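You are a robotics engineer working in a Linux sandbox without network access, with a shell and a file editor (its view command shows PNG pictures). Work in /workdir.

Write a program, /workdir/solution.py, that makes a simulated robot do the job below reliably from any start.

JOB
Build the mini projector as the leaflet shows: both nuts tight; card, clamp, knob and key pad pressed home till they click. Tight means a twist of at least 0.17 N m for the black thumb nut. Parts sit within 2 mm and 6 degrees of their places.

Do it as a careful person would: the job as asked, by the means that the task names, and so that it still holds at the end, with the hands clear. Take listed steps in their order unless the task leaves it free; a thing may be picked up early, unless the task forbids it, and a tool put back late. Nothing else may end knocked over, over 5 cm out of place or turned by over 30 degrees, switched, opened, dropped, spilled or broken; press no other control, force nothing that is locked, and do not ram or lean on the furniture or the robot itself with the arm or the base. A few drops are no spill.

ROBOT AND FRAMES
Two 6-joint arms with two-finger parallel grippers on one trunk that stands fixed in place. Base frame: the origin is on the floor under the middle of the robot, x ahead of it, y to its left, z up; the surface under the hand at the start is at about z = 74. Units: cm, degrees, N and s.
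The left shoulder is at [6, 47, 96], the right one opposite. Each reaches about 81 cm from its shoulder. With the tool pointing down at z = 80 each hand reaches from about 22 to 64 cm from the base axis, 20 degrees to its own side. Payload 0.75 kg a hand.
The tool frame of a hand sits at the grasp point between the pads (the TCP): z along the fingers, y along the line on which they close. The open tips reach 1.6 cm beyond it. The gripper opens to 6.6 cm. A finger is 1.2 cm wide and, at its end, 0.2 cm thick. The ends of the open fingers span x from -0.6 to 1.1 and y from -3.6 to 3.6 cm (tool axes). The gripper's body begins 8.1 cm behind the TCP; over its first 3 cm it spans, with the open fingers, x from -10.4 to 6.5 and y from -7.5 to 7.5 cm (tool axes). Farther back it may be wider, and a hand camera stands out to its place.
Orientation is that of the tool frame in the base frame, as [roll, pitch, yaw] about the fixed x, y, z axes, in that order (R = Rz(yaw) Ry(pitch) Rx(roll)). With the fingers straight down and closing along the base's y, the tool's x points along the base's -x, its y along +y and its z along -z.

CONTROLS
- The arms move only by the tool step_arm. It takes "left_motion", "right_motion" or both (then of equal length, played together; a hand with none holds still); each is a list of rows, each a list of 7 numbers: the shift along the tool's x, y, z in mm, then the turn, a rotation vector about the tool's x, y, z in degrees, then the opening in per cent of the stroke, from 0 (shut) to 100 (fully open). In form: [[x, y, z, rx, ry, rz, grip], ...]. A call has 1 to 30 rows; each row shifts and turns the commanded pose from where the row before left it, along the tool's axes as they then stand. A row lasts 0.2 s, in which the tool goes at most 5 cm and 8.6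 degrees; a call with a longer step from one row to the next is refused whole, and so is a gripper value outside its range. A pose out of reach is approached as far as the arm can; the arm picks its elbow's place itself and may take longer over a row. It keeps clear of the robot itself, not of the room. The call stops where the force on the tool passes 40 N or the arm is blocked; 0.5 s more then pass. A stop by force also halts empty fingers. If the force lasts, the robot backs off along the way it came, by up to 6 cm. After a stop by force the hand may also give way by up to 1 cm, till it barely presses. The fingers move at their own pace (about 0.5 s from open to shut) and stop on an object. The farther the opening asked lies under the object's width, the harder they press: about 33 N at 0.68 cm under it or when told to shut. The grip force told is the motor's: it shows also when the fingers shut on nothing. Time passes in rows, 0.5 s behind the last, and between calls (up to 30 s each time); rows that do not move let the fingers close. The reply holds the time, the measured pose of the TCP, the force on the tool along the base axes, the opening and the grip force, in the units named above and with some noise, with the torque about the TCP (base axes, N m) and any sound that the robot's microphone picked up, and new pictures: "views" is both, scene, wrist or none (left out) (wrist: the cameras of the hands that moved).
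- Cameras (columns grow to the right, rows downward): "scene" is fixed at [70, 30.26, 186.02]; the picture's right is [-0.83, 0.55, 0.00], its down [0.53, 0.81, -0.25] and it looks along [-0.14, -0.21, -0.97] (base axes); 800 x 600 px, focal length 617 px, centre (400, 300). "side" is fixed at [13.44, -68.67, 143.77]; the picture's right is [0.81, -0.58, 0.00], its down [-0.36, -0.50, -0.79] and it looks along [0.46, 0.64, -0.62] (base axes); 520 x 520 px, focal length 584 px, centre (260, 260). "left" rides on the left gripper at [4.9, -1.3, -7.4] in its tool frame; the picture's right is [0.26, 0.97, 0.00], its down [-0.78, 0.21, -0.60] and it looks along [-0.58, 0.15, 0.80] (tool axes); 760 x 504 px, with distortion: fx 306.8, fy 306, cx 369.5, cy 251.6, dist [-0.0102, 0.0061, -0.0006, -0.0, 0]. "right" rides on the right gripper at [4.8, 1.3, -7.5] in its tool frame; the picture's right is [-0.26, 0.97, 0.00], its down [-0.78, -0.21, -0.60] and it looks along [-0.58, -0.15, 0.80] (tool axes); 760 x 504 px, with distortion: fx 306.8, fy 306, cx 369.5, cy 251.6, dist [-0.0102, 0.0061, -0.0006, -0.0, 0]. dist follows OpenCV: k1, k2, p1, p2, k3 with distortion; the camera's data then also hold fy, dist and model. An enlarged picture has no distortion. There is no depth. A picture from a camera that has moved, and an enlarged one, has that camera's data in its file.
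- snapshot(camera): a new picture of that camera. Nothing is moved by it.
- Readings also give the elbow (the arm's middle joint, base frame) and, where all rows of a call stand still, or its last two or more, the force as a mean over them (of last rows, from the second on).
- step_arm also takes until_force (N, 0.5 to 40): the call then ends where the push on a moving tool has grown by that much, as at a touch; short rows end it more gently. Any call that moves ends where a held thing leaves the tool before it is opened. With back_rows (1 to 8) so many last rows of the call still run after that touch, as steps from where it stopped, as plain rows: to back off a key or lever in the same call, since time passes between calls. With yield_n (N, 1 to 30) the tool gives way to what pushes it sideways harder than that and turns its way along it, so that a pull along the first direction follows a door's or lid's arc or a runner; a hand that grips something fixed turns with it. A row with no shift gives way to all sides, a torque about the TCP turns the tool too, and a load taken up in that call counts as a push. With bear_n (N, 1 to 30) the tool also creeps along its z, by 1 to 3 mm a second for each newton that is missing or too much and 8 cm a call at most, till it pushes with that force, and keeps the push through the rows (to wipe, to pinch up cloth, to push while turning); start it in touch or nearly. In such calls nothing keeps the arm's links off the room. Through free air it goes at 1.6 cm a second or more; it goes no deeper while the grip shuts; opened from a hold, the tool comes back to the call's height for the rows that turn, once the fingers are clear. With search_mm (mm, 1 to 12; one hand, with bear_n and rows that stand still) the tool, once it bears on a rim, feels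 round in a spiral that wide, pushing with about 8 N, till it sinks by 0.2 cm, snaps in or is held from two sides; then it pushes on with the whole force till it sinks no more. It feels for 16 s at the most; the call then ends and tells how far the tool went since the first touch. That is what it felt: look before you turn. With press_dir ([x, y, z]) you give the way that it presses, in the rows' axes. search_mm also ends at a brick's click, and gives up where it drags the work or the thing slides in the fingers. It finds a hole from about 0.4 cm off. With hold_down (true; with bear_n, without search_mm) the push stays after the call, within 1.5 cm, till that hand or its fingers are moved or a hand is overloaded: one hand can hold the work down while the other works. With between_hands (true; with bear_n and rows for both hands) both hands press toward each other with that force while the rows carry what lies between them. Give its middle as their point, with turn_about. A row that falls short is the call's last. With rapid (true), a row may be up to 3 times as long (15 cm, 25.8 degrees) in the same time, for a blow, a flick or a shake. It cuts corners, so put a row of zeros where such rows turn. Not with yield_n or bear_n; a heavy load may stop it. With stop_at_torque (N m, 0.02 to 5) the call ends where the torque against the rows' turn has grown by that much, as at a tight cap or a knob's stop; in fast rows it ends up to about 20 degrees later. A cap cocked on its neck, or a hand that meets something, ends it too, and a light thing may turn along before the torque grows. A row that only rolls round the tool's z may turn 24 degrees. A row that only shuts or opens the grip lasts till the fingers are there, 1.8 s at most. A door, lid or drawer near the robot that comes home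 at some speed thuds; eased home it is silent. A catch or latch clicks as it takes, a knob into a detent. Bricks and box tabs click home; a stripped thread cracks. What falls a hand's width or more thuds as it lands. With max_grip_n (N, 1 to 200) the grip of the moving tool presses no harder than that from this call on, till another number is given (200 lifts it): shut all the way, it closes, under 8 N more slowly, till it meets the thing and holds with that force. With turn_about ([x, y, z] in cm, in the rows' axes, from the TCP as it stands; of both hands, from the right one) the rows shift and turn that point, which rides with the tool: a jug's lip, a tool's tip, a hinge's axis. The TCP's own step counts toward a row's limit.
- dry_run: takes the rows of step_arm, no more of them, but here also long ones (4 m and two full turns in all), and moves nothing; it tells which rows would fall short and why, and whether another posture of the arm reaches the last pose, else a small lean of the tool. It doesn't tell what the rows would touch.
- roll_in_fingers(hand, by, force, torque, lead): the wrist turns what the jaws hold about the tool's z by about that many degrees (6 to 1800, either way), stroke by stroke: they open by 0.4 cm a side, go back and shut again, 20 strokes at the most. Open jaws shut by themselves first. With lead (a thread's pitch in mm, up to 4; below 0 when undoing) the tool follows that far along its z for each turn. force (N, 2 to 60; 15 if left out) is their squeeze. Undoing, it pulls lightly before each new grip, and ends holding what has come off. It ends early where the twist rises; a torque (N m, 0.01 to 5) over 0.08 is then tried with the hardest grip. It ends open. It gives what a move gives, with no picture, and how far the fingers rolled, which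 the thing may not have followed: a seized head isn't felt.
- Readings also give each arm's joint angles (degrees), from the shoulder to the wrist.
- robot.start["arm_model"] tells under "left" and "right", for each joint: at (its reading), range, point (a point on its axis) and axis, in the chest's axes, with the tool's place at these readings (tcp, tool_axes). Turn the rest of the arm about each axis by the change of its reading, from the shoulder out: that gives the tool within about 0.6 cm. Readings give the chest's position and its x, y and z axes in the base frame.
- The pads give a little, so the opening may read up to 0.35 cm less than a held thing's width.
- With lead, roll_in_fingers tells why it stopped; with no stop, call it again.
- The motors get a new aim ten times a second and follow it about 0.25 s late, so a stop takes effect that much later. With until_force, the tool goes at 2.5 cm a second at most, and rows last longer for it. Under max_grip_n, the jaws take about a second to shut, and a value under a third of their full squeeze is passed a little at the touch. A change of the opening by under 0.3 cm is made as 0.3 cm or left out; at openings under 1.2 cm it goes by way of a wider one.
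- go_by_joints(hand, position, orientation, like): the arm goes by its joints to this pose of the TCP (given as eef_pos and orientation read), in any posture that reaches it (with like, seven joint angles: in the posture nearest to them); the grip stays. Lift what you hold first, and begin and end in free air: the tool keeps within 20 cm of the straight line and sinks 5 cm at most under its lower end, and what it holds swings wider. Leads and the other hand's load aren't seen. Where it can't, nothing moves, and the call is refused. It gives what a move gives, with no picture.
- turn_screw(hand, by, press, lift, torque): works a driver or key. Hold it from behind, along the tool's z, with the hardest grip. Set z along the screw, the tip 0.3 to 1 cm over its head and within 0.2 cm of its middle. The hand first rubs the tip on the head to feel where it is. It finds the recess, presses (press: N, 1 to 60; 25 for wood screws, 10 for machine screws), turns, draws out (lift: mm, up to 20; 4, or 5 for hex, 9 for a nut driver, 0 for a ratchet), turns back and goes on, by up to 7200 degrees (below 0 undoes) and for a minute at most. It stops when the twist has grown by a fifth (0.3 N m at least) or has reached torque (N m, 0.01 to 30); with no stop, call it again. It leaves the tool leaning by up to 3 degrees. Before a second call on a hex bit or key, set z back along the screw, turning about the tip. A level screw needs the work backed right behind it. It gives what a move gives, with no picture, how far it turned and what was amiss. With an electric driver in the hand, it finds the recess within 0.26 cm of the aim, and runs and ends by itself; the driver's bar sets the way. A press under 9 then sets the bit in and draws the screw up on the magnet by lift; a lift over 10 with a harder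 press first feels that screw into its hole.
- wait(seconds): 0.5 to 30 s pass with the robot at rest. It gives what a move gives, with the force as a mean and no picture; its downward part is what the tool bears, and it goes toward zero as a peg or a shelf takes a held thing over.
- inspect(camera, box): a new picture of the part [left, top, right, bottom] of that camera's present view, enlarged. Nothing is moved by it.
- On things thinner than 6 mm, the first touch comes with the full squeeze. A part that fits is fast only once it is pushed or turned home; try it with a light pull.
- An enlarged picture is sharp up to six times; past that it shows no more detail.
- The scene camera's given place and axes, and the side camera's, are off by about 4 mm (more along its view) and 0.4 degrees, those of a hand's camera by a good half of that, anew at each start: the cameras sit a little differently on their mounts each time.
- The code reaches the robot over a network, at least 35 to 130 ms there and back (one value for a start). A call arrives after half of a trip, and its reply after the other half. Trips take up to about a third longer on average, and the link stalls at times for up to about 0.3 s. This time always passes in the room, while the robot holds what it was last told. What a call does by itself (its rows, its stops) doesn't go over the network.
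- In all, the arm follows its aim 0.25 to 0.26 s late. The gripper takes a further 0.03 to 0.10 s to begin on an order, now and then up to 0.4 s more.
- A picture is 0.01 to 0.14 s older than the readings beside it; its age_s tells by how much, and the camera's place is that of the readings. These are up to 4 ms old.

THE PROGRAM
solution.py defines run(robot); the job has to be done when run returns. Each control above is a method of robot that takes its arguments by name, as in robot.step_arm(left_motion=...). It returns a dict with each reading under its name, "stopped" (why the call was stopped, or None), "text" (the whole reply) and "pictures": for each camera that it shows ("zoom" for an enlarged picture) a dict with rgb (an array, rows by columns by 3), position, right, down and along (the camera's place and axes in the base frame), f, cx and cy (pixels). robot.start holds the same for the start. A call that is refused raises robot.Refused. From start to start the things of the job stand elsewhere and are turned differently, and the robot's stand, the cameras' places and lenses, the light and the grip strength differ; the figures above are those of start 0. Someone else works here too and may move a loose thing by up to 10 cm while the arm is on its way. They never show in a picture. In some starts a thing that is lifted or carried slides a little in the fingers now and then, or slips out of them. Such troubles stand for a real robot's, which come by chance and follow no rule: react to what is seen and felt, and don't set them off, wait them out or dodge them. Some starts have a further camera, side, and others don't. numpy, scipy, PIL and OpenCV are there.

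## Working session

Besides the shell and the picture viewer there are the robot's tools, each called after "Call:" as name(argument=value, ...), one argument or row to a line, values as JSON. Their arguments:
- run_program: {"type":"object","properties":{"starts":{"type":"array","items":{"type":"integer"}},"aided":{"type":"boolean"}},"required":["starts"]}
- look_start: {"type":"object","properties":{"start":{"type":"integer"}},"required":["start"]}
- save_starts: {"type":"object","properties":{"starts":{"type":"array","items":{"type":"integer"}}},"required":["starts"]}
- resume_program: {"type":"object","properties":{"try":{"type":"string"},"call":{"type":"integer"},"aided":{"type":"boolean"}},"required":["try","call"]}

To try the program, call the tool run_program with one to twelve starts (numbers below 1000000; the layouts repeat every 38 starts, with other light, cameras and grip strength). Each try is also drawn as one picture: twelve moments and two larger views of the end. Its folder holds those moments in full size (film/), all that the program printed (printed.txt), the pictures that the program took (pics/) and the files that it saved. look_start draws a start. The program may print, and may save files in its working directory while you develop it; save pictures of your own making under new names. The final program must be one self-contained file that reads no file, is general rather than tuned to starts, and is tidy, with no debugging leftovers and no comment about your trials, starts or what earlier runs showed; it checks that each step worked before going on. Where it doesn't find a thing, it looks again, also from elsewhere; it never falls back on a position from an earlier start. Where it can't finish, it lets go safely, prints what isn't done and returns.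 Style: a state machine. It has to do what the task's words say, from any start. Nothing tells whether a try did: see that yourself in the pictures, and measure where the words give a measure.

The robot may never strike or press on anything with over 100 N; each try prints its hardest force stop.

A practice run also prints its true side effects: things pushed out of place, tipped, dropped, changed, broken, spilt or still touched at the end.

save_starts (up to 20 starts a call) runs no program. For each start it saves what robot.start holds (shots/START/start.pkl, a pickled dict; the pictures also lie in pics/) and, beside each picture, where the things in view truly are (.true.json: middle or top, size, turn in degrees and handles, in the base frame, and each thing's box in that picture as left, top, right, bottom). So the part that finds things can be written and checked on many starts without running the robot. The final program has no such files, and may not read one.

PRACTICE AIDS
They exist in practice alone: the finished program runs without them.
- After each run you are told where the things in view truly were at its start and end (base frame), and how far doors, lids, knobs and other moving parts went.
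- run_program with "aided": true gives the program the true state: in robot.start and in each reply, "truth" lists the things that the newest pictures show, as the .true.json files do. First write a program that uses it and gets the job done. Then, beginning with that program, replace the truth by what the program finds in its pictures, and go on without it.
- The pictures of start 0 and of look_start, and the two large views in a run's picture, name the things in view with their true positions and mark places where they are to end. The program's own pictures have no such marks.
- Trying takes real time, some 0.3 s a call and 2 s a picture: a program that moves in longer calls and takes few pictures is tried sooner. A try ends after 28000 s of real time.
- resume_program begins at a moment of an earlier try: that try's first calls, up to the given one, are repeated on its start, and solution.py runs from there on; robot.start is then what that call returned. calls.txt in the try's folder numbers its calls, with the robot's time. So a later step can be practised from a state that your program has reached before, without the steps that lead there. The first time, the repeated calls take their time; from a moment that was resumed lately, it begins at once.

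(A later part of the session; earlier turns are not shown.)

Call:
run_program(
  starts=[0,1,2,3,4,5,7,8,9,10],
  aided=true,
)

```text
start 0: the program ran to its end; ended at 1170 s after 758 calls; force stops 0; side effects: none; picture: runs/030_start0/film.png
truly, at the start (base frame, cm): projector chassis middle [43.1, 10.3, 77.5], turned -88.0 degrees; finned lamp block middle [39.1, 45.8, 76.2], turned 37.0 degrees; reflector funnel middle [41.0, 38.9, 76.2], turned 87.0 degrees; grooved lens plate middle [53.0, 46.0, 76.8], turned -90.0 degrees; orange heat filter middle [53.0, 38.0, 76.8], turned -90.0 degrees; blue picture panel middle [53.0, 50.0, 76.8], turned -90.0 degrees; grooved lens plate middle [53.0, 34.0, 76.8], turned -90.0 degrees; green framed mirror middle [53.0, 42.0, 76.8], turned -90.0 degrees; cooling fan middle [68.6, 35.2, 76.0], turned -115.0 degrees; green main board middle [56.5, 22.0, 75.0], turned -63.0 degrees; speaker middle [61.6, 50.3, 75.1], turned 159.0 degrees; projector lens middle [31.6, -11.0, 75.8], turned -60.0 degrees; white projector cover middle [65.0, -24.5, 77.4], turned 35.0 degrees; red driver card middle [28.4, 28.3, 75.8], turned -84.0 degrees; yellow lens clamp middle [38.2, -22.7, 74.6], turned 59.0 degrees; black thumb nut middle [27.4, -19.7, 74.6], turned 54.0 degrees
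truly, at the end (base frame, cm): projector chassis middle [34.6, 7.8, 77.5], turned -148.0 degrees; finned lamp block middle [42.4, 9.9, 77.0], turned -148.0 degrees; reflector funnel middle [39.9, 8.4, 77.0], turned -148.0 degrees; grooved lens plate middle [37.9, 7.1, 77.0], turned -148.0 degrees; orange heat filter middle [36.7, 6.4, 77.0], turned -148.0 degrees; blue picture panel middle [35.5, 5.6, 77.0], turned -148.0 degrees; grooved lens plate middle [34.4, 4.9, 77.0], turned -148.0 degrees; green framed mirror middle [31.0, 2.7, 77.0], turned -103.0 degrees; cooling fan middle [38.5, 14.1, 76.8], turned 32.0 degrees; green main board middle [35.2, 12.4, 76.3], turned -148.0 degrees; speaker middle [31.6, 10.1, 75.9], turned -148.0 degrees; projector lens middle [27.3, 8.7, 77.4], turned -148.0 degrees; white projector cover middle [34.6, 7.9, 79.0], turned -148.0 degrees; red driver card middle [36.1, 11.6, 76.8], turned -148.0 degrees; yellow lens clamp middle [28.6, 6.5, 77.2], turned -148.0 degrees; black thumb nut middle [30.2, -0.8, 80.6], turned 8.0 degrees

start 1: the program ran to its end; ended at 791 s after 399 calls; force stops 0; side effects: none; picture: runs/030_start1/film.png
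truly, at the start (base frame, cm): projector chassis middle [31.9, 19.1, 77.5], turned -86.0 degrees; finned lamp block middle [59.6, 47.8, 76.2], turned 2.0 degrees; reflector funnel middle [32.0, 58.1, 76.2], turned 31.0 degrees; grooved lens plate middle [40.5, 52.4, 76.8], turned -85.0 degrees; orange heat filter middle [41.2, 44.4, 76.8], turned -85.0 degrees; blue picture panel middle [40.2, 56.4, 76.8], turned -85.0 degrees; grooved lens plate middle [41.5, 40.4, 76.8], turned -85.0 degrees; green framed mirror middle [40.9, 48.4, 76.8], turned -85.0 degrees; cooling fan middle [47.4, 19.0, 76.0], turned -84.0 degrees; green main board middle [52.0, 6.2, 75.0], turned -17.0 degrees; speaker middle [47.7, 29.9, 75.1], turned -27.0 degrees; projector lens middle [21.8, 0.9, 75.8], turned 134.0 degrees; white projector cover middle [49.2, -12.0, 77.4], turned 93.0 degrees; red driver card middle [31.5, 40.7, 75.8], turned -101.0 degrees; yellow lens clamp middle [21.0, 16.7, 74.6], turned 89.0 degrees; black thumb nut middle [20.1, 8.7, 74.6], turned -101.0 degrees
truly, at the end (base frame, cm): projector chassis middle [34.1, 14.9, 77.5], turned -105.0 degrees; finned lamp block middle [59.6, 47.8, 76.2], turned 2.0 degrees; reflector funnel middle [32.0, 58.1, 76.2], turned 31.0 degrees; grooved lens plate middle [40.5, 52.4, 76.8], turned -85.0 degrees; orange heat filter middle [41.2, 44.4, 76.8], turned -85.0 degrees; blue picture panel middle [40.2, 56.4, 76.8], turned -85.0 degrees; grooved lens plate middle [41.5, 40.4, 76.8], turned -85.0 degrees; green framed mirror middle [40.9, 48.4, 76.8], turned -85.0 degrees; cooling fan middle [47.4, 19.0, 76.0], turned -84.0 degrees; green main board middle [31.4, 18.7, 76.3], turned -105.0 degrees; speaker middle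 [30.3, 14.6, 75.9], turned 75.0 degrees; projector lens middle [33.5, -12.1, 75.8], turned -120.0 degrees; white projector cover middle [49.2, -12.0, 77.4], turned 93.0 degrees; red driver card middle [31.5, 40.7, 75.8], turned -101.0 degrees; yellow lens clamp middle [52.5, 40.4, 74.6], turned 0.0 degrees; black thumb nut middle [20.1, 8.7, 74.6], turned -101.0 degrees

start 2: the program ran to its end; ended at 1321 s after 833 calls; force stops 1, the hardest at 40 N; side effects: none; picture: runs/030_start2/film.png
truly, at the start (base frame, cm): projector chassis middle [44.9, 6.0, 77.5], turned -93.0 degrees; finned lamp block middle [69.1, 46.1, 76.2], turned 95.0 degrees; reflector funnel middle [30.2, 8.5, 76.2], turned -177.0 degrees; grooved lens plate middle [50.6, 41.3, 76.8], turned -95.0 degrees; orange heat filter middle [49.9, 33.3, 76.8], turned -95.0 degrees; blue picture panel middle [50.9, 45.3, 76.8], turned -95.0 degrees; grooved lens plate middle [49.5, 29.3, 76.8], turned -95.0 degrees; green framed mirror middle [50.2, 37.3, 76.8], turned -95.0 degrees; cooling fan middle [32.6, 2.5, 76.0], turned -59.0 degrees; green main board middle [32.8, 46.9, 75.0], turned -56.0 degrees; speaker middle [38.4, 31.7, 75.1], turned 70.0 degrees; projector lens middle [61.5, 13.3, 75.8], turned 78.0 degrees; white projector cover middle [56.8, -33.1, 77.4], turned -20.0 degrees; red driver card middle [35.1, 24.4, 75.8], turned -87.0 degrees; yellow lens clamp middle [56.6, -3.7, 74.6], turned -93.0 degrees; black thumb nut middle [32.6, -3.2, 74.6], turned -151.0 degrees
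truly, at the end (base frame, cm): projector chassis middle [32.4, 11.5, 77.5], turned -91.0 degrees; finned lamp block middle [34.9, 19.2, 77.0], turned -91.0 degrees; reflector funnel middle [34.9, 16.2, 77.0], turned -91.0 degrees; grooved lens plate middle [34.8, 13.9, 77.0], turned -91.0 degrees; orange heat filter middle [34.8, 12.5, 77.0], turned -91.0 degrees; blue picture panel middle [34.8, 11.1, 77.0], turned 89.0 degrees; grooved lens plate middle [34.8, 9.7, 77.0], turned -91.0 degrees; green framed mirror middle [34.8, 5.7, 77.0], turned -46.0 degrees; cooling fan middle [29.2, 18.1, 76.8], turned 89.0 degrees; green main board middle [28.9, 14.4, 76.3], turned -91.0 degrees; speaker middle [28.9, 10.2, 75.9], turned -91.0 degrees; projector lens middle [27.7, 5.7, 77.4], turned -90.0 degrees; white projector cover middle [32.4, 11.5, 79.0], turned -91.0 degrees; red driver card middle [30.0, 14.8, 76.8], turned 89.0 degrees; black thumb nut middle [37.3, 3.2, 80.6], turned 130.0 degrees; black thumb nut middle [27.5, 20.0, 80.6], turned -152.0 degrees

start 3: the program ran to its end; ended at 1047 s after 696 calls; force stops 0; side effects: none; picture: runs/030_start3/film.png
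truly, at the start (base frame, cm): projector chassis middle [40.0, 13.0, 77.5], turned -90.0 degrees; finned lamp block middle [30.2, 39.0, 76.2], turned 110.0 degrees; reflector funnel middle [51.9, 22.8, 76.2], turned -88.0 degrees; grooved lens plate middle [47.2, 46.4, 76.8], turned -90.0 degrees; orange heat filter middle [47.1, 38.4, 76.8], turned -90.0 degrees; blue picture panel middle [47.2, 50.4, 76.8], turned -90.0 degrees; grooved lens plate middle [47.1, 34.4, 76.8], turned -90.0 degrees; green framed mirror middle [47.1, 42.4, 76.8], turned -90.0 degrees; cooling fan middle [55.9, 45.1, 76.0], turned -89.0 degrees; green main board middle [31.3, 30.4, 75.0], turned 98.0 degrees; speaker middle [28.3, 18.0, 75.1], turned -9.0 degrees; projector lens middle [52.9, 12.0, 75.8], turned -76.0 degrees; white projector cover middle [47.3, -21.4, 77.4], turned 151.0 degrees; red driver card middle [24.7, 30.6, 75.8], turned -110.0 degrees; yellow lens clamp middle [25.0, 9.2, 74.6], turned -76.0 degrees; black thumb nut middle [50.9, -2.2, 74.6], turned -64.0 degrees
truly, at the end (base frame, cm): projector chassis middle [34.1, 8.5, 77.5], turned -166.0 degrees; finned lamp block middle [42.2, 8.1, 77.0], turned -165.0 degrees; reflector funnel middle [39.3, 7.4, 77.0], turned -166.0 degrees; grooved lens plate middle [37.1, 6.8, 77.0], turned -165.0 degrees; orange heat filter middle [35.7, 6.5, 77.0], turned -165.0 degrees; blue picture panel middle [34.3, 6.1, 77.0], turned -166.0 degrees; grooved lens plate middle [33.0, 5.8, 77.0], turned -165.0 degrees; green framed mirror middle [29.1, 4.8, 77.0], turned -121.0 degrees; cooling fan middle [39.7, 13.4, 76.8], turned 14.0 degrees; speaker middle [32.0, 11.6, 75.9], turned 14.0 degrees; projector lens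 middle [27.3, 11.7, 77.4], turned -166.0 degrees; white projector cover middle [34.2, 8.6, 79.0], turned -166.0 degrees; red driver card middle [36.7, 11.7, 76.8], turned 13.0 degrees; yellow lens clamp middle [28.0, 9.1, 77.2], turned -165.0 degrees; black thumb nut middle [41.0, 15.5, 80.6], turned 52.0 degrees; black thumb nut middle [27.3, 1.6, 80.6], turned 111.0 degrees

start 4: the program ran to its end; ended at 1041 s after 720 calls; force stops 0; side effects: none; picture: runs/030_start4/film.png
truly, at the start (base frame, cm): projector chassis middle [48.7, 4.2, 77.5], turned -162.0 degrees; finned lamp block middle [47.2, 17.6, 76.2], turned -145.0 degrees; reflector funnel middle [37.8, 34.7, 76.2], turned -50.0 degrees; grooved lens plate middle [46.2, 40.3, 76.8], turned -88.0 degrees; orange heat filter middle [46.5, 32.3, 76.8], turned -88.0 degrees; blue picture panel middle [46.1, 44.3, 76.8], turned -88.0 degrees; grooved lens plate middle [46.6, 28.3, 76.8], turned -88.0 degrees; green framed mirror middle [46.4, 36.3, 76.8], turned -88.0 degrees; cooling fan middle [31.6, 43.6, 76.0], turned 172.0 degrees; green main board middle [62.6, 26.6, 75.0], turned -178.0 degrees; speaker middle [40.6, 17.1, 75.1], turned -171.0 degrees; projector lens middle [30.6, -14.3, 75.9], turned -143.0 degrees; white projector cover middle [51.5, -29.4, 77.4], turned 167.0 degrees; red driver card middle [32.1, 26.9, 75.8], turned -69.0 degrees; yellow lens clamp middle [49.4, -11.4, 74.6], turned 72.0 degrees; black thumb nut middle [60.1, -16.3, 74.6], turned -21.0 degrees
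truly, at the end (base frame, cm): projector chassis middle [30.9, 1.8, 77.5], turned -155.0 degrees; finned lamp block middle [38.9, 2.9, 77.0], turned -155.0 degrees; reflector funnel middle [36.2, 1.7, 77.0], turned -155.0 degrees; grooved lens plate middle [34.1, 0.7, 77.0], turned -155.0 degrees; orange heat filter middle [32.8, 0.1, 77.0], turned -155.0 degrees; blue picture panel middle [31.6, -0.5, 77.0], turned -155.0 degrees; grooved lens plate middle [30.3, -1.1, 77.0], turned -155.0 degrees; green framed mirror middle [26.7, -2.9, 77.0], turned -110.0 degrees; cooling fan middle [35.4, 7.6, 76.8], turned 26.0 degrees; green main board middle [32.0, 6.2, 76.3], turned -155.0 degrees; speaker middle [28.2, 4.4, 75.9], turned 25.0 degrees; projector lens middle [23.6, 3.6, 77.4], turned -154.0 degrees; white projector cover middle [30.9, 1.9, 79.0], turned -155.0 degrees; red driver card middle [32.9, 5.4, 76.8], turned 24.0 degrees; yellow lens clamp middle [24.8, 1.2, 77.2], turned -155.0 degrees; black thumb nut middle [36.4, 9.9, 80.6], turned 149.0 degrees

start 5: the program ran to its end; ended at 839 s after 651 calls; force stops 0; side effects: none; picture: runs/030_start5/film.png
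truly, at the start (base frame, cm): projector chassis middle [44.6, 11.3, 77.5], turned 85.0 degrees; finned lamp block middle [39.8, 28.6, 76.2], turned 104.0 degrees; reflector funnel middle [52.8, 53.0, 76.2], turned 70.0 degrees; grooved lens plate middle [48.0, 41.0, 76.8], turned -90.0 degrees; orange heat filter middle [48.0, 33.0, 76.8], turned -90.0 degrees; blue picture panel middle [48.0, 45.0, 76.8], turned -90.0 degrees; grooved lens plate middle [48.0, 29.0, 76.8], turned -90.0 degrees; green framed mirror middle [48.0, 37.0, 76.8], turned -90.0 degrees; cooling fan middle [54.2, -6.9, 76.0], turned -43.0 degrees; green main board middle [56.8, 21.4, 75.0], turned 75.0 degrees; speaker middle [40.0, 50.5, 75.1], turned 68.0 degrees; projector lens middle [29.5, 6.8, 75.8], turned -100.0 degrees; white projector cover middle [54.4, -30.3, 77.4], turned 87.0 degrees; red driver card middle [23.6, 25.0, 75.8], turned -121.0 degrees; yellow lens clamp middle [58.2, -14.2, 74.6], turned 67.0 degrees; black thumb nut middle [57.5, -0.2, 74.6], turned 139.0 degrees
truly, at the end (base frame, cm): projector chassis middle [33.7, 3.6, 77.5], turned 17.0 degrees; finned lamp block middle [25.6, 3.6, 77.0], turned 17.0 degrees; reflector funnel middle [28.5, 4.5, 77.0], turned 17.0 degrees; grooved lens plate middle [30.7, 5.1, 77.0], turned 17.0 degrees; orange heat filter middle [32.0, 5.6, 77.0], turned 17.0 degrees; blue picture panel middle [32.5, 35.8, 74.3], turned 0.0 degrees; grooved lens plate middle [34.7, 6.4, 77.0], turned 17.0 degrees; green framed mirror middle [47.6, 37.1, 76.8], turned -90.0 degrees; cooling fan middle [54.2, -6.9, 76.0], turned -43.0 degrees; green main board middle [31.9, -0.6, 76.3], turned 17.0 degrees; speaker middle [35.9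, 0.6, 75.9], turned -163.0 degrees; projector lens middle [31.8, 20.3, 75.8], turned 150.0 degrees; white projector cover middle [54.4, -30.3, 77.4], turned 87.0 degrees; red driver card middle [31.2, 0.3, 76.8], turned 16.0 degrees; yellow lens clamp middle [58.2, -14.2, 74.6], turned 67.0 degrees; black thumb nut middle [57.5, -0.2, 74.6], turned 139.0 degrees

start 7: the program ran to its end; ended at 1200 s after 764 calls; force stops 0; side effects: none; picture: runs/030_start7/film.png
truly, at the start (base frame, cm): projector chassis middle [53.7, 12.5, 77.5], turned -1.0 degrees; finned lamp block middle [35.7, 15.5, 76.2], turned 61.0 degrees; reflector funnel middle [39.2, 40.7, 76.2], turned -81.0 degrees; grooved lens plate middle [61.5, 39.4, 76.8], turned -106.0 degrees; orange heat filter middle [59.3, 31.8, 76.8], turned -106.0 degrees; blue picture panel middle [62.7, 43.3, 76.8], turned -106.0 degrees; grooved lens plate middle [58.1, 27.9, 76.8], turned -106.0 degrees; green framed mirror middle [60.4, 35.6, 76.8], turned -106.0 degrees; cooling fan middle [46.6, 57.1, 76.0], turned -99.0 degrees; green main board middle [69.6, 11.9, 75.0], turned 61.0 degrees; speaker middle [39.9, 51.6, 75.1], turned -67.0 degrees; projector lens middle [48.2, -21.5, 75.8], turned -141.0 degrees; white projector cover middle [65.1, -32.2, 77.4], turned 163.0 degrees; red driver card middle [46.1, 28.9, 75.8], turned -89.0 degrees; yellow lens clamp middle [61.9, -1.2, 74.6], turned -121.0 degrees; black thumb nut middle [55.7, 2.1, 74.6], turned 111.0 degrees
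truly, at the end (base frame, cm): projector chassis middle [36.5, 3.7, 77.5], turned -94.0 degrees; finned lamp block middle [39.4, 11.3, 77.0], turned -94.0 degrees; reflector funnel middle [39.2, 8.4, 77.0], turned -94.0 degrees; grooved lens plate middle [38.8, 1.8, 77.0], turned 86.0 degrees; orange heat filter middle [39.0, 4.6, 77.0], turned -94.0 degrees; blue picture panel middle [38.8, 3.2, 77.0], turned 86.0 degrees; grooved lens plate middle [39.0, 6.0, 77.0], turned 86.0 degrees; green framed mirror middle [38.5, -2.2, 77.0], turned 132.0 degrees; cooling fan middle [33.6, 10.6, 76.8], turned 86.0 degrees; green main board middle [33.2, 6.9, 76.3], turned -94.0 degrees; speaker middle [32.9, 2.7, 75.9], turned 86.0 degrees; projector lens middle [31.4, -1.7, 77.4], turned -93.0 degrees; white projector cover middle [36.4, 3.7, 79.0], turned -94.0 degrees; red driver card middle [34.3, 7.2, 76.8], turned 86.0 degrees; yellow lens clamp middle [34.0, -1.9, 77.2], turned 86.0 degrees; black thumb nut middle [32.0, 12.4, 80.6], turned -17.0 degrees

start 8: the program ran to its end; ended at 1647 s after 990 calls; force stops 0; side effects: none; picture: runs/030_start8/film.png
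truly, at the start (base frame, cm): projector chassis middle [47.0, 2.7, 77.5], turned -54.0 degrees; finned lamp block middle [30.9, 50.7, 76.2], turned -28.0 degrees; reflector funnel middle [57.6, 48.9, 76.2], turned 82.0 degrees; grooved lens plate middle [48.6, 34.3, 76.8], turned -66.0 degrees; orange heat filter middle [51.7, 27.0, 76.8], turned -66.0 degrees; blue picture panel middle [47.0, 38.0, 76.8], turned -66.0 degrees; grooved lens plate middle [53.3, 23.3, 76.8], turned -66.0 degrees; green framed mirror middle [50.2, 30.7, 76.8], turned -66.0 degrees; cooling fan middle [35.4, 39.8, 76.0], turned -106.0 degrees; green main board middle [26.1, 5.0, 75.0], turned -17.0 degrees; speaker middle [36.5, 46.2, 75.1], turned 108.0 degrees; projector lens middle [59.3, -14.7, 75.8], turned -175.0 degrees; white projector cover middle [52.6, -27.8, 77.4], turned 167.0 degrees; red driver card middle [24.8, 13.9, 75.8], turned -111.0 degrees; yellow lens clamp middle [36.4, -29.4, 74.6], turned -21.0 degrees; black thumb nut middle [30.2, -39.6, 74.6], turned -70.0 degrees
truly, at the end (base frame, cm): projector chassis middle [32.9, 5.5, 77.5], turned -116.0 degrees; finned lamp block middle [38.4, 11.3, 77.0], turned -116.0 degrees; reflector funnel middle [37.1, 8.7, 77.0], turned -116.0 degrees; grooved lens plate middle [36.1, 6.6, 77.0], turned -116.0 degrees; orange heat filter middle [35.5, 5.3, 77.0], turned 64.0 degrees; blue picture panel middle [34.9, 4.1, 77.0], turned -116.0 degrees; grooved lens plate middle [34.3, 2.8, 77.0], turned -116.0 degrees; green framed mirror middle [32.5, -0.8, 77.0], turned -71.0 degrees; cooling fan middle [32.8, 12.9, 76.8], turned 64.0 degrees; speaker middle [29.2, 5.9, 75.9], turned -116.0 degrees; projector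 lens middle [26.2, 2.4, 77.4], turned -116.0 degrees; white projector cover middle [32.9, 5.6, 79.0], turned -116.0 degrees; red driver card middle [32.2, 9.5, 76.8], turned -117.0 degrees; yellow lens clamp middle [28.4, 1.2, 77.2], turned -116.0 degrees; black thumb nut middle [33.7, -4.1, 80.6], turned -73.0 degrees; black thumb nut middle [32.1, 15.3, 80.6], turned -108.0 degrees

start 9: the program ran to its end; ended at 1261 s after 832 calls; force stops 0; side effects: none; picture: runs/030_start9/film.png
truly, at the start (base frame, cm): projector chassis middle [47.2, 16.1, 77.5], turned -1.0 degrees; finned lamp block middle [41.3, 27.4, 76.2], turned 118.0 degrees; reflector funnel middle [62.4, 25.0, 76.2], turned -72.0 degrees; grooved lens plate middle [53.0, 46.0, 76.8], turned -90.0 degrees; orange heat filter middle [53.0, 38.0, 76.8], turned -90.0 degrees; blue picture panel middle [53.0, 50.0, 76.8], turned -90.0 degrees; grooved lens plate middle [53.0, 34.0, 76.8], turned -90.0 degrees; green framed mirror middle [53.0, 42.0, 76.8], turned -90.0 degrees; cooling fan middle [57.7, 2.8, 76.0], turned 156.0 degrees; green main board middle [44.3, 35.0, 75.0], turned -47.0 degrees; speaker middle [30.8, 21.9, 75.1], turned 119.0 degrees; projector lens middle [29.0, -2.4, 75.8], turned 26.0 degrees; white projector cover middle [58.2, -17.7, 77.4], turned -81.0 degrees; red driver card middle [33.0, 35.6, 75.8], turned -61.0 degrees; yellow lens clamp middle [28.6, -14.7, 74.6], turned 128.0 degrees; black thumb nut middle [39.6, -27.3, 74.6], turned -75.0 degrees
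truly, at the end (base frame, cm): projector chassis middle [36.2, 9.0, 77.5], turned -152.0 degrees; finned lamp block middle [44.1, 10.5, 77.0], turned -152.0 degrees; reflector funnel middle [41.5, 9.1, 77.0], turned -152.0 degrees; grooved lens plate middle [39.4, 8.0, 77.0], turned -152.0 degrees; orange heat filter middle [38.2, 7.3, 77.0], turned -152.0 degrees; blue picture panel middle [37.0, 6.7, 77.0], turned -152.0 degrees; grooved lens plate middle [35.7, 6.0, 77.0], turned -152.0 degrees; green framed mirror middle [32.2, 4.1, 77.0], turned -107.0 degrees; cooling fan middle [40.5, 15.0, 76.8], turned 28.0 degrees; green main board middle [37.1, 13.4, 76.3], turned -152.0 degrees; speaker middle [33.4, 11.4, 75.9], turned 28.0 degrees; projector lens middle [28.9, 10.3, 77.4], turned -152.0 degrees; white projector cover middle [36.2, 9.0, 79.0], turned -152.0 degrees; red driver card middle [38.0, 12.6, 76.8], turned 28.0 degrees; yellow lens clamp middle [30.1, 8.1, 77.2], turned -152.0 degrees; black thumb nut middle [41.3, 17.3, 80.6], turned 131.0 degrees

start 10: the program ran to its end; ended at 609 s after 409 calls; force stops 0; side effects: none; picture: runs/030_start10/film.png
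truly, at the start (base frame, cm): projector chassis middle [37.2, 12.6, 77.5], turned 173.0 degrees; finned lamp block middle [52.5, 45.0, 76.2], turned 154.0 degrees; reflector funnel middle [20.6, 45.9, 76.2], turned -20.0 degrees; grooved lens plate middle [43.0, 41.0, 76.8], turned -90.0 degrees; orange heat filter middle [43.0, 33.0, 76.8], turned -90.0 degrees; blue picture panel middle [43.0, 45.0, 76.8], turned -90.0 degrees; grooved lens plate middle [43.0, 29.0, 76.8], turned -90.0 degrees; green framed mirror middle [43.0, 37.0, 76.8], turned -90.0 degrees; cooling fan middle [33.1, 29.9, 76.0], turned 56.0 degrees; green main board middle [27.8, 46.9, 75.0], turned 45.0 degrees; speaker middle [30.8, 38.8, 75.1], turned -174.0 degrees; projector lens middle [35.3, -18.6, 75.8], turned 74.0 degrees; white projector cover middle [51.9, -22.8, 77.4], turned -67.0 degrees; red driver card middle [22.5, 26.4, 75.8], turned -89.0 degrees; yellow lens clamp middle [19.7, 6.1, 74.6], turned 85.0 degrees; black thumb nut middle [24.2, -27.5, 74.6], turned 5.0 degrees
truly, at the end (base frame, cm): projector chassis middle [32.9, 2.1, 77.5], turned 15.0 degrees; finned lamp block middle [24.8, 2.3, 77.0], turned 15.0 degrees; reflector funnel middle [27.7, 3.1, 77.0], turned 15.0 degrees; grooved lens plate middle [29.9, 3.8, 77.0], turned 15.0 degrees; orange heat filter middle [31.3, 4.1, 77.0], turned 15.0 degrees; blue picture panel middle [32.6, 4.5, 77.0], turned 15.0 degrees; grooved lens plate middle [34.0, 4.9, 77.0], turned 15.0 degrees; green framed mirror middle [37.8, 5.9, 77.0], turned 60.0 degrees; cooling fan middle [27.4, -2.8, 76.8], turned 16.0 degrees; green main board middle [31.0, -2.1, 76.3], turned 15.0 degrees; speaker middle [35.0, -1.0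, 75.9], turned -165.0 degrees; projector lens middle [39.7, -0.9, 77.4], turned 15.0 degrees; white projector cover middle [51.9, -22.8, 77.4], turned -67.0 degrees; red driver card middle [30.3, -1.1, 76.8], turned 15.0 degrees; yellow lens clamp middle [19.7, 6.1, 74.6], turned 85.0 degrees; black thumb nut middle [24.2, -27.5, 74.6], turned 5.0 degrees
```

```bash
cd /workdir; python dev/rep.py 030
```

```text
030_start0 SURVEY | keypad (audit lamp 38 of 348) (audit lamp 34 of 355) | keypad (audit lamp 45 of 358) | nut (audit lamp 38 of 359) (audit lamp 36 of 355) | chassi (audit funnel 28 of 320) (audit lamp 39 of 358) (audit lamp 37 of 359) | board (audit lamp 42 of 359) in v.53/.51 | speake (audit lamp 37 of 359) in v.52/.59 | card (audit lamp 42 of 359) in k0:0.15 snap p-0.14C v.45/.44 | funnel R k0:-0.02 v.53/.55 | lamp R k0:0.08 v.58/.58 | orange R k0:0.67 k0:0.00 v.48/.49 | white  in v.68/.82 v.73/.77 | white  R k0:0.67 k0:0.01 v.71/.60 | blue p in v.39/.38 | fan in v.47/.49 | mirror in k0:0.60 k0:-0.04 v.51/.51 | lens <<approach: the lens is not where it was>> | lens in v.47/.47 | clamp* | clamp in snap p-0.13C v.55/.55 | cover* | cover {c483 (right hand): the held thing left the tool} <<carry: the right arm stopped in row 8 (right hand): the held thing left the tool; the commanded pose is now th>> SURVEY | cover in v.55/.62 | nut in k0:0.36 319/0.06 638/0.08 957/0.04 1276/0.11 1595/0.09 1914/0.05 2179/-0.04 2179/0.23 2179/0.25 v.56/.56 | nut R k0:0.81 k0:0.53 319/0.09 639/0.06 957/0.02 1277/0.03 1596/0.04 1915/0.07 2165/-0.25 2165/0.24 2165/0.31 v.56/.54 | keypad* | keypad in snap p-0.12C {c746 (left hand): the held thing left the tool} <<release: the left arm stopped in row 3 (left hand): the held thing left the tool; the commanded pose is now th>> <<choose: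 no way to take the keypad>> <<choose: no way to take the keypad>> <<choose: no way to take the keypad>> <<choose: no way to take the keypad>> <<choose: no way to take the keypad>> <<choose: no way to take the keypad>> <<dev stop>> 

030_start1 SURVEY SWEEP <<sweep: cannot find the nut>> SURVEY SWEEP <<sweep: cannot find the nut>> SURVEY SWEEP | lens (audit funnel 92 of 493) (audit lamp 34 of 419) (audit nut 41 of 56) <<approach: the funnel has been moved>> SURVEY SWEEP | lens (audit funnel 73 of 493) (audit lamp 31 of 411) <<approach: the funnel has been moved>> SURVEY | lens (audit funnel 88 of 493) (audit lamp 33 of 411) <<approach: the funnel has been moved>> SURVEY | lens (audit funnel 93 of 493) (audit lamp 33 of 411) <<approach: the funnel has been moved>> SURVEY | lens (audit funnel 104 of 493) (audit lamp 28 of 411) (audit funnel 106 of 493) (audit lamp 24 of 411) LET_GO SURVEY | clamp (audit lamp 37 of 411) (audit funnel 109 of 493) (audit lamp 47 of 412) <<carry: the funnel has been moved>> SURVEY | clamp | chassi (audit lamp 23 of 411) (audit lamp 28 of 411) | board (audit funnel 105 of 493) (audit lamp 27 of 411) R k0:0.13 k0:-0.11 v.62/.66 | speake in v.44/.52 v.59/.62 | card (audit funnel 81 of 493) (audit lamp 45 of 411) <<approach: the funnel has been moved>> SURVEY | card (audit funnel 71 of 493) (audit lamp 48 of 411) <<approach: the funnel has been moved>> <<dev stop>> 

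030_start2 SURVEY | funnel (audit lamp 37 of 328) (audit lamp 41 of 329) | fan (audit funnel 62 of 315) (audit lamp 40 of 329) (audit lamp 39 of 329) | chassi (audit lamp 39 of 324) (audit lamp 40 of 324) | board (audit board 27 of 433) (audit lamp 43 of 324) R k0:0.13 k0:-0.06 v.52/.52 | speake (audit lamp 46 of 329) in v.44/.44 | card (audit lamp 41 of 329) R k0:0.29 snap p-0.17C v.39/.38 | funnel (audit lamp 40 of 329) in v.56/.57 | lamp (audit lamp 21 of 337) in v.55/.54 | orange in v.43/.46 | white  R k0:0.81 k0:0.13 k0:0.02 v.63/.61 | white  R k0:0.68 k0:0.02 v.64/.67 | blue p in k0:0.28 k1:0.28 k2:0.26 R k0:2.55 k1:2.49 k2:2.37 R k0:3.22 k1:3.22 k2:3.21 R k0:3.65 k1:3.66 k2:3.63 <<insert: the blue plate does not enter its seat>> | blue p* {c347 (left hand): the force on the tool passed its limit at 40 N (the } <<set_down: the left arm stopped in row 3 (left hand): the force on the tool passed its limit at 40 N (the readi>> | blue p R k0:0.68 k0:0.02 v.40/.41 | fan in k0:0.21 k0:-0.20 v.42/.50 v.40/.37 | mirror in v.46/.46 | lens in k0:-0.15 k0:-0.21 k0:-0.24 k0:-0.16 k0:-0.22 k0:0.01 v.54/.54 | clamp* | clamp R k0:0.13 snap p-0.02C v.48/.50 | cover* | cover in k0:0.05 v.66/.67 | nut in 318/0.02 637/0.01 956/0.04 1276/0.04 1595/0.05 1914/0.06 2176/-0.30 2176/0.18 2176/0.28 v.52/.49 | nut* | nut in 318/0.05 638/0.01 957/0.03 1277/0.07 1596/0.06 1915/0.06 2172/-0.16 2172/0.25 v.51/.48 | keypad* | keypad in snap p-0.07C v.61/.64 | knob in snap p-0.24C v.48/.49 <<the projector is built>> 

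030_start3 SURVEY | clamp | chassi | board in v.51/.52 | speake in v.57/.62 | card R k0:0.22 snap p-0.06C v.42/.43 | funnel R k0:-0.03 v.54/.54 | lamp in v.51/.47 | orange in v.52/.55 | white  R k0:0.73 k0:0.03 v.61/.62 | white  in v.67/.65 | blue p R k0:0.71 k0:0.04 v.41/.43 | fan in v.40/.46 | mirror in k0:0.64 k0:-0.05 v.53/.49 | lens in v.52/.53 | clamp* | clamp in p-0.04 PUSH snap v.50/.49 | cover in v.69/.69 | nut in 319/0.04 637/0.04 957/0.02 1276/0.05 1595/0.05 1914/0.00 {c498 (right hand): the held thing left the tool} 2226/0.03 2232/-0.28 2232/0.18 2232/0.24 v.43/.44 | nut* | nut R k0:0.57 319/0.06 638/0.05 958/0.04 1277/0.03 1596/0.05 1916/0.05 2168/-0.23 2168/0.21 2168/0.23 2168/0.24 2168/0.30 v.57/.55 | keypad* | keypad R snap k0:-0.03 p-0.02C v.70/.71 | knob in snap p-0.12C v.62/.63 <<the projector is built>> 

030_start4 SURVEY | chassi (audit lens 16 of 371) (audit lens 16 of 371) | board (audit lens 17 of 371) R k0:0.03 v.59/.59 | speake <<grasp: the speaker has moved>> | speake <<approach: the speaker is not where it was>> | speake (audit lens 16 of 371) R k0:0.01 v.48/.56 v.50/.46 | card (audit lens 20 of 371) R k0:0.19 snap p-0.14C v.49/.48 | funnel (audit lens 17 of 371) in v.53/.50 | lamp (audit lens 16 of 371) in k0:0.11 v.52/.61 v.67/.67 | orange (audit lens 16 of 371) in v.42/.55 v.40/.51 v.45/.56 v.39/.42 | white  (audit lens 17 of 371) R k0:0.61 k0:0.01 v.66/.67 | white  (audit lens 16 of 371) R k0:0.73 k0:0.02 v.66/.63 | blue p (audit lens 17 of 371) in k0:0.61 k0:-0.02 v.44/.41 | fan (audit lens 18 of 371) R k0:0.54 k0:0.20 k0:0.19 k1:0.20 k2:0.19 v.31/.35 | mirror (audit lens 16 of 371) in v.48/.49 | lens <<grasp: the fingers did not close on the lens>> | lens in v.51/.51 | clamp* | clamp in k0:0.04 snap p-0.09C v.43/.46 | cover in v.67/.67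 | nut in 319/0.04 637/0.09 956/0.05 1274/0.06 1593/0.05 1913/0.03 2178/-0.11 2178/0.21 2178/0.34 v.56/.57 | nut* | nut R k0:0.42 318/0.09 637/0.04 956/0.09 1275/0.04 1595/0.03 1915/0.03 2161/-0.19 2161/0.24 2161/0.31 v.56/.53 | keypad in snap p-0.05C v.77/.77 | knob in k0:0.02 snap p-0.12C v.45/.46 <<the projector is built>> 

030_start5 SURVEY | lens (audit speaker 19 of 321) (audit funnel 159 of 754) (audit lamp 32 of 339) (audit speaker 32 of 321) (audit funnel 169 of 751) | chassi (audit speaker 34 of 322) (audit funnel 152 of 742) (audit lens 43 of 716) (audit speaker 21 of 322) (audit funnel 154 of 742) (audit lamp 32 of 339) | board (audit funnel 155 of 742) (audit lamp 33 of 339) in v.51/.52 | speake (audit speaker 28 of 326) (audit lamp 34 of 341) in k0:-0.04 v.35/.43 v.58/.62 | card (audit funnel 154 of 754) in snap p-0.10C v.53/.36 | funnel (audit funnel 159 of 774) (audit lamp 33 of 342) in v.50/.51 | lamp (audit lamp 33 of 337) in v.71/.70 | orange R k0:0.85 k0:0.23 k0:-0.02 v.51/.53 | white  in v.66/.67 | white  in v.70/.74 | blue p R k0:2.05 k1:2.05 k2:2.01 R k0:1.26 k0:1.25 k1:1.25 k2:1.23 in k0:0.73 k1:0.71 k2:0.76 in k0:0.69 k1:0.69 k2:0.68 <<insert: the blue plate does not enter its seat>> | blue p in k0:0.69 k1:0.72 k2:0.71 in k0:0.74 k1:0.74 k2:0.73 in k0:0.69 k1:0.69 k2:0.68 in k0:0.69 k1:0.68 k2:0.68 <<insert: the blue plate does not enter its seat>> | blue p R k0:1.12 k0:0.68 k0:0.26 k0:0.13 k1:0.12 k2:0.58 R k0:2.86 k1:2.85 k2:2.81 R k0:2.81 k1:2.79 k2:2.74 R k0:2.80 k1:2.77 k2:2.75 <<insert: the blue plate does not enter its seat>> | blue p* | blue p <<approach: the blue plate is not where it was>> SURVEY | blue p LET_GO SURVEY | blue p <<grasp: the blue plate has moved>> | blue p <<approach: the blue plate is not where it was>> SURVEY | blue p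 <<grasp: the blue plate has moved>> | blue p <<choose: no way to take the blue plate>> <<choose: no way to take the blue plate>> <<dev stop>> 

030_start7 SURVEY | lamp | chassi | board* <<grasp: the fingers do not get down to the board>> | board* | board in k0:-0.06 v.51/.52 | speake in k0:-0.04 v.59/.63 | card in k0:0.25 snap p-0.21C v.35/.23 | funnel R k0:0.03 v.58/.58 | lamp in v.51/.53 | orange in v.55/.58 | white  R k0:0.63 k0:0.02 v.79/.80 | white  in v.70/.73 | blue p in k0:1.74 k0:1.74 k1:1.72 k2:1.71 v.41/.54 v.34/.39 | fan in k0:0.17 k1:0.15 k2:0.14 v.39/.40 | mirror in v.55/.55 | lens in v.40/.42 | clamp* | clamp in snap p-0.20C v.53/.55 | cover in k0:-0.04 v.59/.60 | nut in 318/-0.01 638/0.03 956/0.01 1275/0.07 1595/0.05 1914/0.04 2176/-0.26 2176/0.21 2176/0.27 v.53/.53 | nut* | nut R k0:0.41 318/0.01 637/0.02 957/0.04 1277/0.01 1596/0.03 1915/0.03 2175/-0.23 2175/0.24 2175/0.27 v.50/.52 | keypad | keypad* | keypad in p0.02 PUSH snap v.66/.65 | knob in p-0.19 PUSH snap v.42/.48 <<the projector is built>> 

030_start8 SURVEY | board (audit funnel 79 of 408) (audit funnel 86 of 402) | knob (audit board 17 of 411) (audit funnel 81 of 409) (audit board 18 of 423) (audit funnel 82 of 409) | chassi (audit funnel 81 of 411) (audit funnel 83 of 411) | board (audit funnel 88 of 411) R k0:-0.03 v.55/.56 | speake (audit funnel 85 of 411) R k0:-0.03 v.55/.62 | card (audit funnel 81 of 411) in snap p-0.17C v.41/.47 | funnel (audit funnel 82 of 404) R k0:0.03 v.62/.62 | lamp in v.58/.56 | orange in v.53/.56 | white  in v.68/.68 | white  in v.76/.78 | blue p R k0:0.65 k0:0.03 k0:0.61 k1:0.62 k2:0.62 R k0:0.83 k0:0.43 k0:0.44 k1:0.44 k2:0.44 R k0:0.89 k0:0.46 k0:0.45 k1:0.45 k2:0.45 R k0:0.88 k0:0.60 k0:0.58 k1:0.56 k2:0.56 <<insert: the blue plate does not enter its seat>>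 | blue p in k0:0.48 k1:0.48 k2:0.48 R k0:0.73 k0:0.50 k0:0.51 k1:0.51 k2:0.50 in k0:0.49 k1:0.49 k2:0.48 R k0:1.08 k0:0.46 k0:0.46 k1:0.45 k2:0.46 <<insert: the blue plate does not enter its seat>> | blue p in k0:0.65 k1:0.65 k2:0.65 R k0:1.58 k1:0.52 k1:0.44 k2:0.42 R k0:1.00 k0:0.50 k0:0.38 k1:0.38 k2:0.37 R k0:0.87 k0:0.37 k0:0.37 k1:0.37 k2:0.37 <<insert: the blue plate does not enter its seat>> | blue p in k0:0.58 k1:0.57 k2:0.58 R k0:1.64 k1:0.73 k1:0.63 k2:0.63 R k0:1.18 k0:0.69 k0:0.65 k1:0.64 k2:0.64 R k0:0.99 k0:0.66 k0:0.56 k1:0.56 k2:0.56 <<insert: the blue plate does not enter its seat>> | blue p in v.45/.45 | fan in v.31/.47 v.34/.42 v.45/.44 | mirror in v.56/.56 | lens in v.46/.48 | clamp* | clamp in snap p-0.08C v.46/.46 | cover in v.57/.57 | nut in 318/0.04 638/0.04 956/0.05 1275/0.03 1594/0.03 1914/0.08 2219/-0.22 2219/0.25 2219/0.29 v.52/.47 | nut* | nut in 319/0.02 638/0.09 957/0.08 1276/0.02 1596/0.03 1915/0.05 2176/-0.25 2176/0.28 v.53/.52 | keypad* | keypad in snap p-0.05C v.65/.68 | knob <<grasp: the knob has moved>> | knob <<grasp: the knob has moved>> | knob <<grasp: the knob has moved>> | knob <<grasp: the knob has moved>> | knob in k0:-0.06 snap p-0.24C v.42/.48 <<the projector is built>> 

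030_start9 SURVEY | lens | fan (audit lamp 23 of 440) (audit speaker 23 of 188) | fan (audit speaker 24 of 188) | lens (audit speaker 22 of 198) (audit speaker 21 of 198) | keypad (audit speaker 24 of 198) <<grasp: the keypad has moved>> | keypad <<approach: the keypad is not where it was>> SURVEY | keypad (audit speaker 24 of 198) (audit lamp 30 of 440) | knob (audit speaker 25 of 198) (audit speaker 22 of 198) (audit lamp 17 of 432) | chassi (audit speaker 23 of 198) (audit speaker 22 of 198) | board (audit speaker 22 of 198) (audit lamp 25 of 432) in v.52/.52 | speake (audit speaker 21 of 198) (audit lamp 24 of 440) in k0:-0.07 v.54/.47 | card (audit lamp 24 of 440) in k0:0.19 snap p-0.18C v.46/.18 | funnel (audit lamp 25 of 440) R k0:-0.05 v.64/.66 | lamp in v.66/.66 | orange R k0:0.60 k0:0.02 v.39/.55 v.44/.51 v.43/.51 v.45/.44 | white  in v.66/.68 | white  in v.68/.69 | blue p in v.43/.45 | fan* | fan (audit fan 21 of 251) in v.45/.47 | mirror R k0:0.80 k0:0.11 v.52/.49 | lens in v.53/.56 | clamp* | clamp in snap p-0.12C v.56/.57 | cover in v.71/.72 | nut in 318/0.06 637/0.05 956/0.06 1275/0.09 1595/0.07 1915/0.04 2234/0.33 2243/-0.25 2243/0.24 2243/0.28 v.45/.44 | nut* | nut R k0:0.52 318/0.06 637/0.07 957/0.04 1276/0.07 1596/0.03 1915/0.05 2221/-0.11 2221/0.24 2221/0.31 v.53/.52 | keypad in snap p-0.14C v.64/.65 | knob in k0:-0.01 p-0.13 PUSH snap v.45/.48 <<the projector is built>> 

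030_start10 SURVEY | knob (audit funnel 47 of 294) (audit lamp 36 of 284) (audit funnel 47 of 294) (audit lamp 35 of 281) | chassi (audit funnel 50 of 294) (audit lamp 34 of 281) (audit funnel 20 of 294) (audit lamp 39 of 291) | chassi (audit lamp 37 of 289) | board (audit funnel 47 of 294) (audit lamp 39 of 284) (audit knob 10 of 117) in v.59/.59 | speake (audit funnel 48 of 294) (audit lamp 40 of 290) in v.44/.52 v.51/.59 v.42/.40 | card (audit funnel 47 of 294) (audit lamp 36 of 290) (audit knob 9 of 118) R k0:0.32 k0:0.25 snap p0.00C v.42/.51 v.19/.17 v.42/.46 | funnel (audit funnel 48 of 294) (audit lamp 40 of 284) (audit knob 11 of 118) in v.58/.60 | lamp (audit lamp 37 of 284) (audit knob 11 of 119) in v.71/.72 | orange (audit knob 12 of 120) in v.54/.55 | white  (audit knob 12 of 119) R k0:0.84 k0:0.22 k0:0.06 v.66/.69 | white  (audit knob 12 of 119) R k0:0.85 k0:0.22 k0:0.03 v.69/.72 | blue p (audit knob 12 of 119) in v.47/.46 | fan (audit knob 12 of 119) in k0:0.45 k0:-0.04 v.37/.47 v.31/.42 v.39/.48 v.36/.38 | mirror (audit knob 12 of 119) in k0:0.49 k0:-0.32 v.53/.54 | lens (audit knob 12 of 120) <<grasp: the fingers did not close on the lens>> | lens (audit knob 15 of 123) in v.43/.44 <<choose: no way to take the clamp>> <<choose: no way to take the clamp>> <<choose: no way to take the clamp>> <<choose: no way to take the clamp>> <<choose: no way to take the clamp>> <<choose: no way to take the clamp>> <<choose: no way to take the clamp>> <<choose: no way to take the clamp>> <<dev stop>> 
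```

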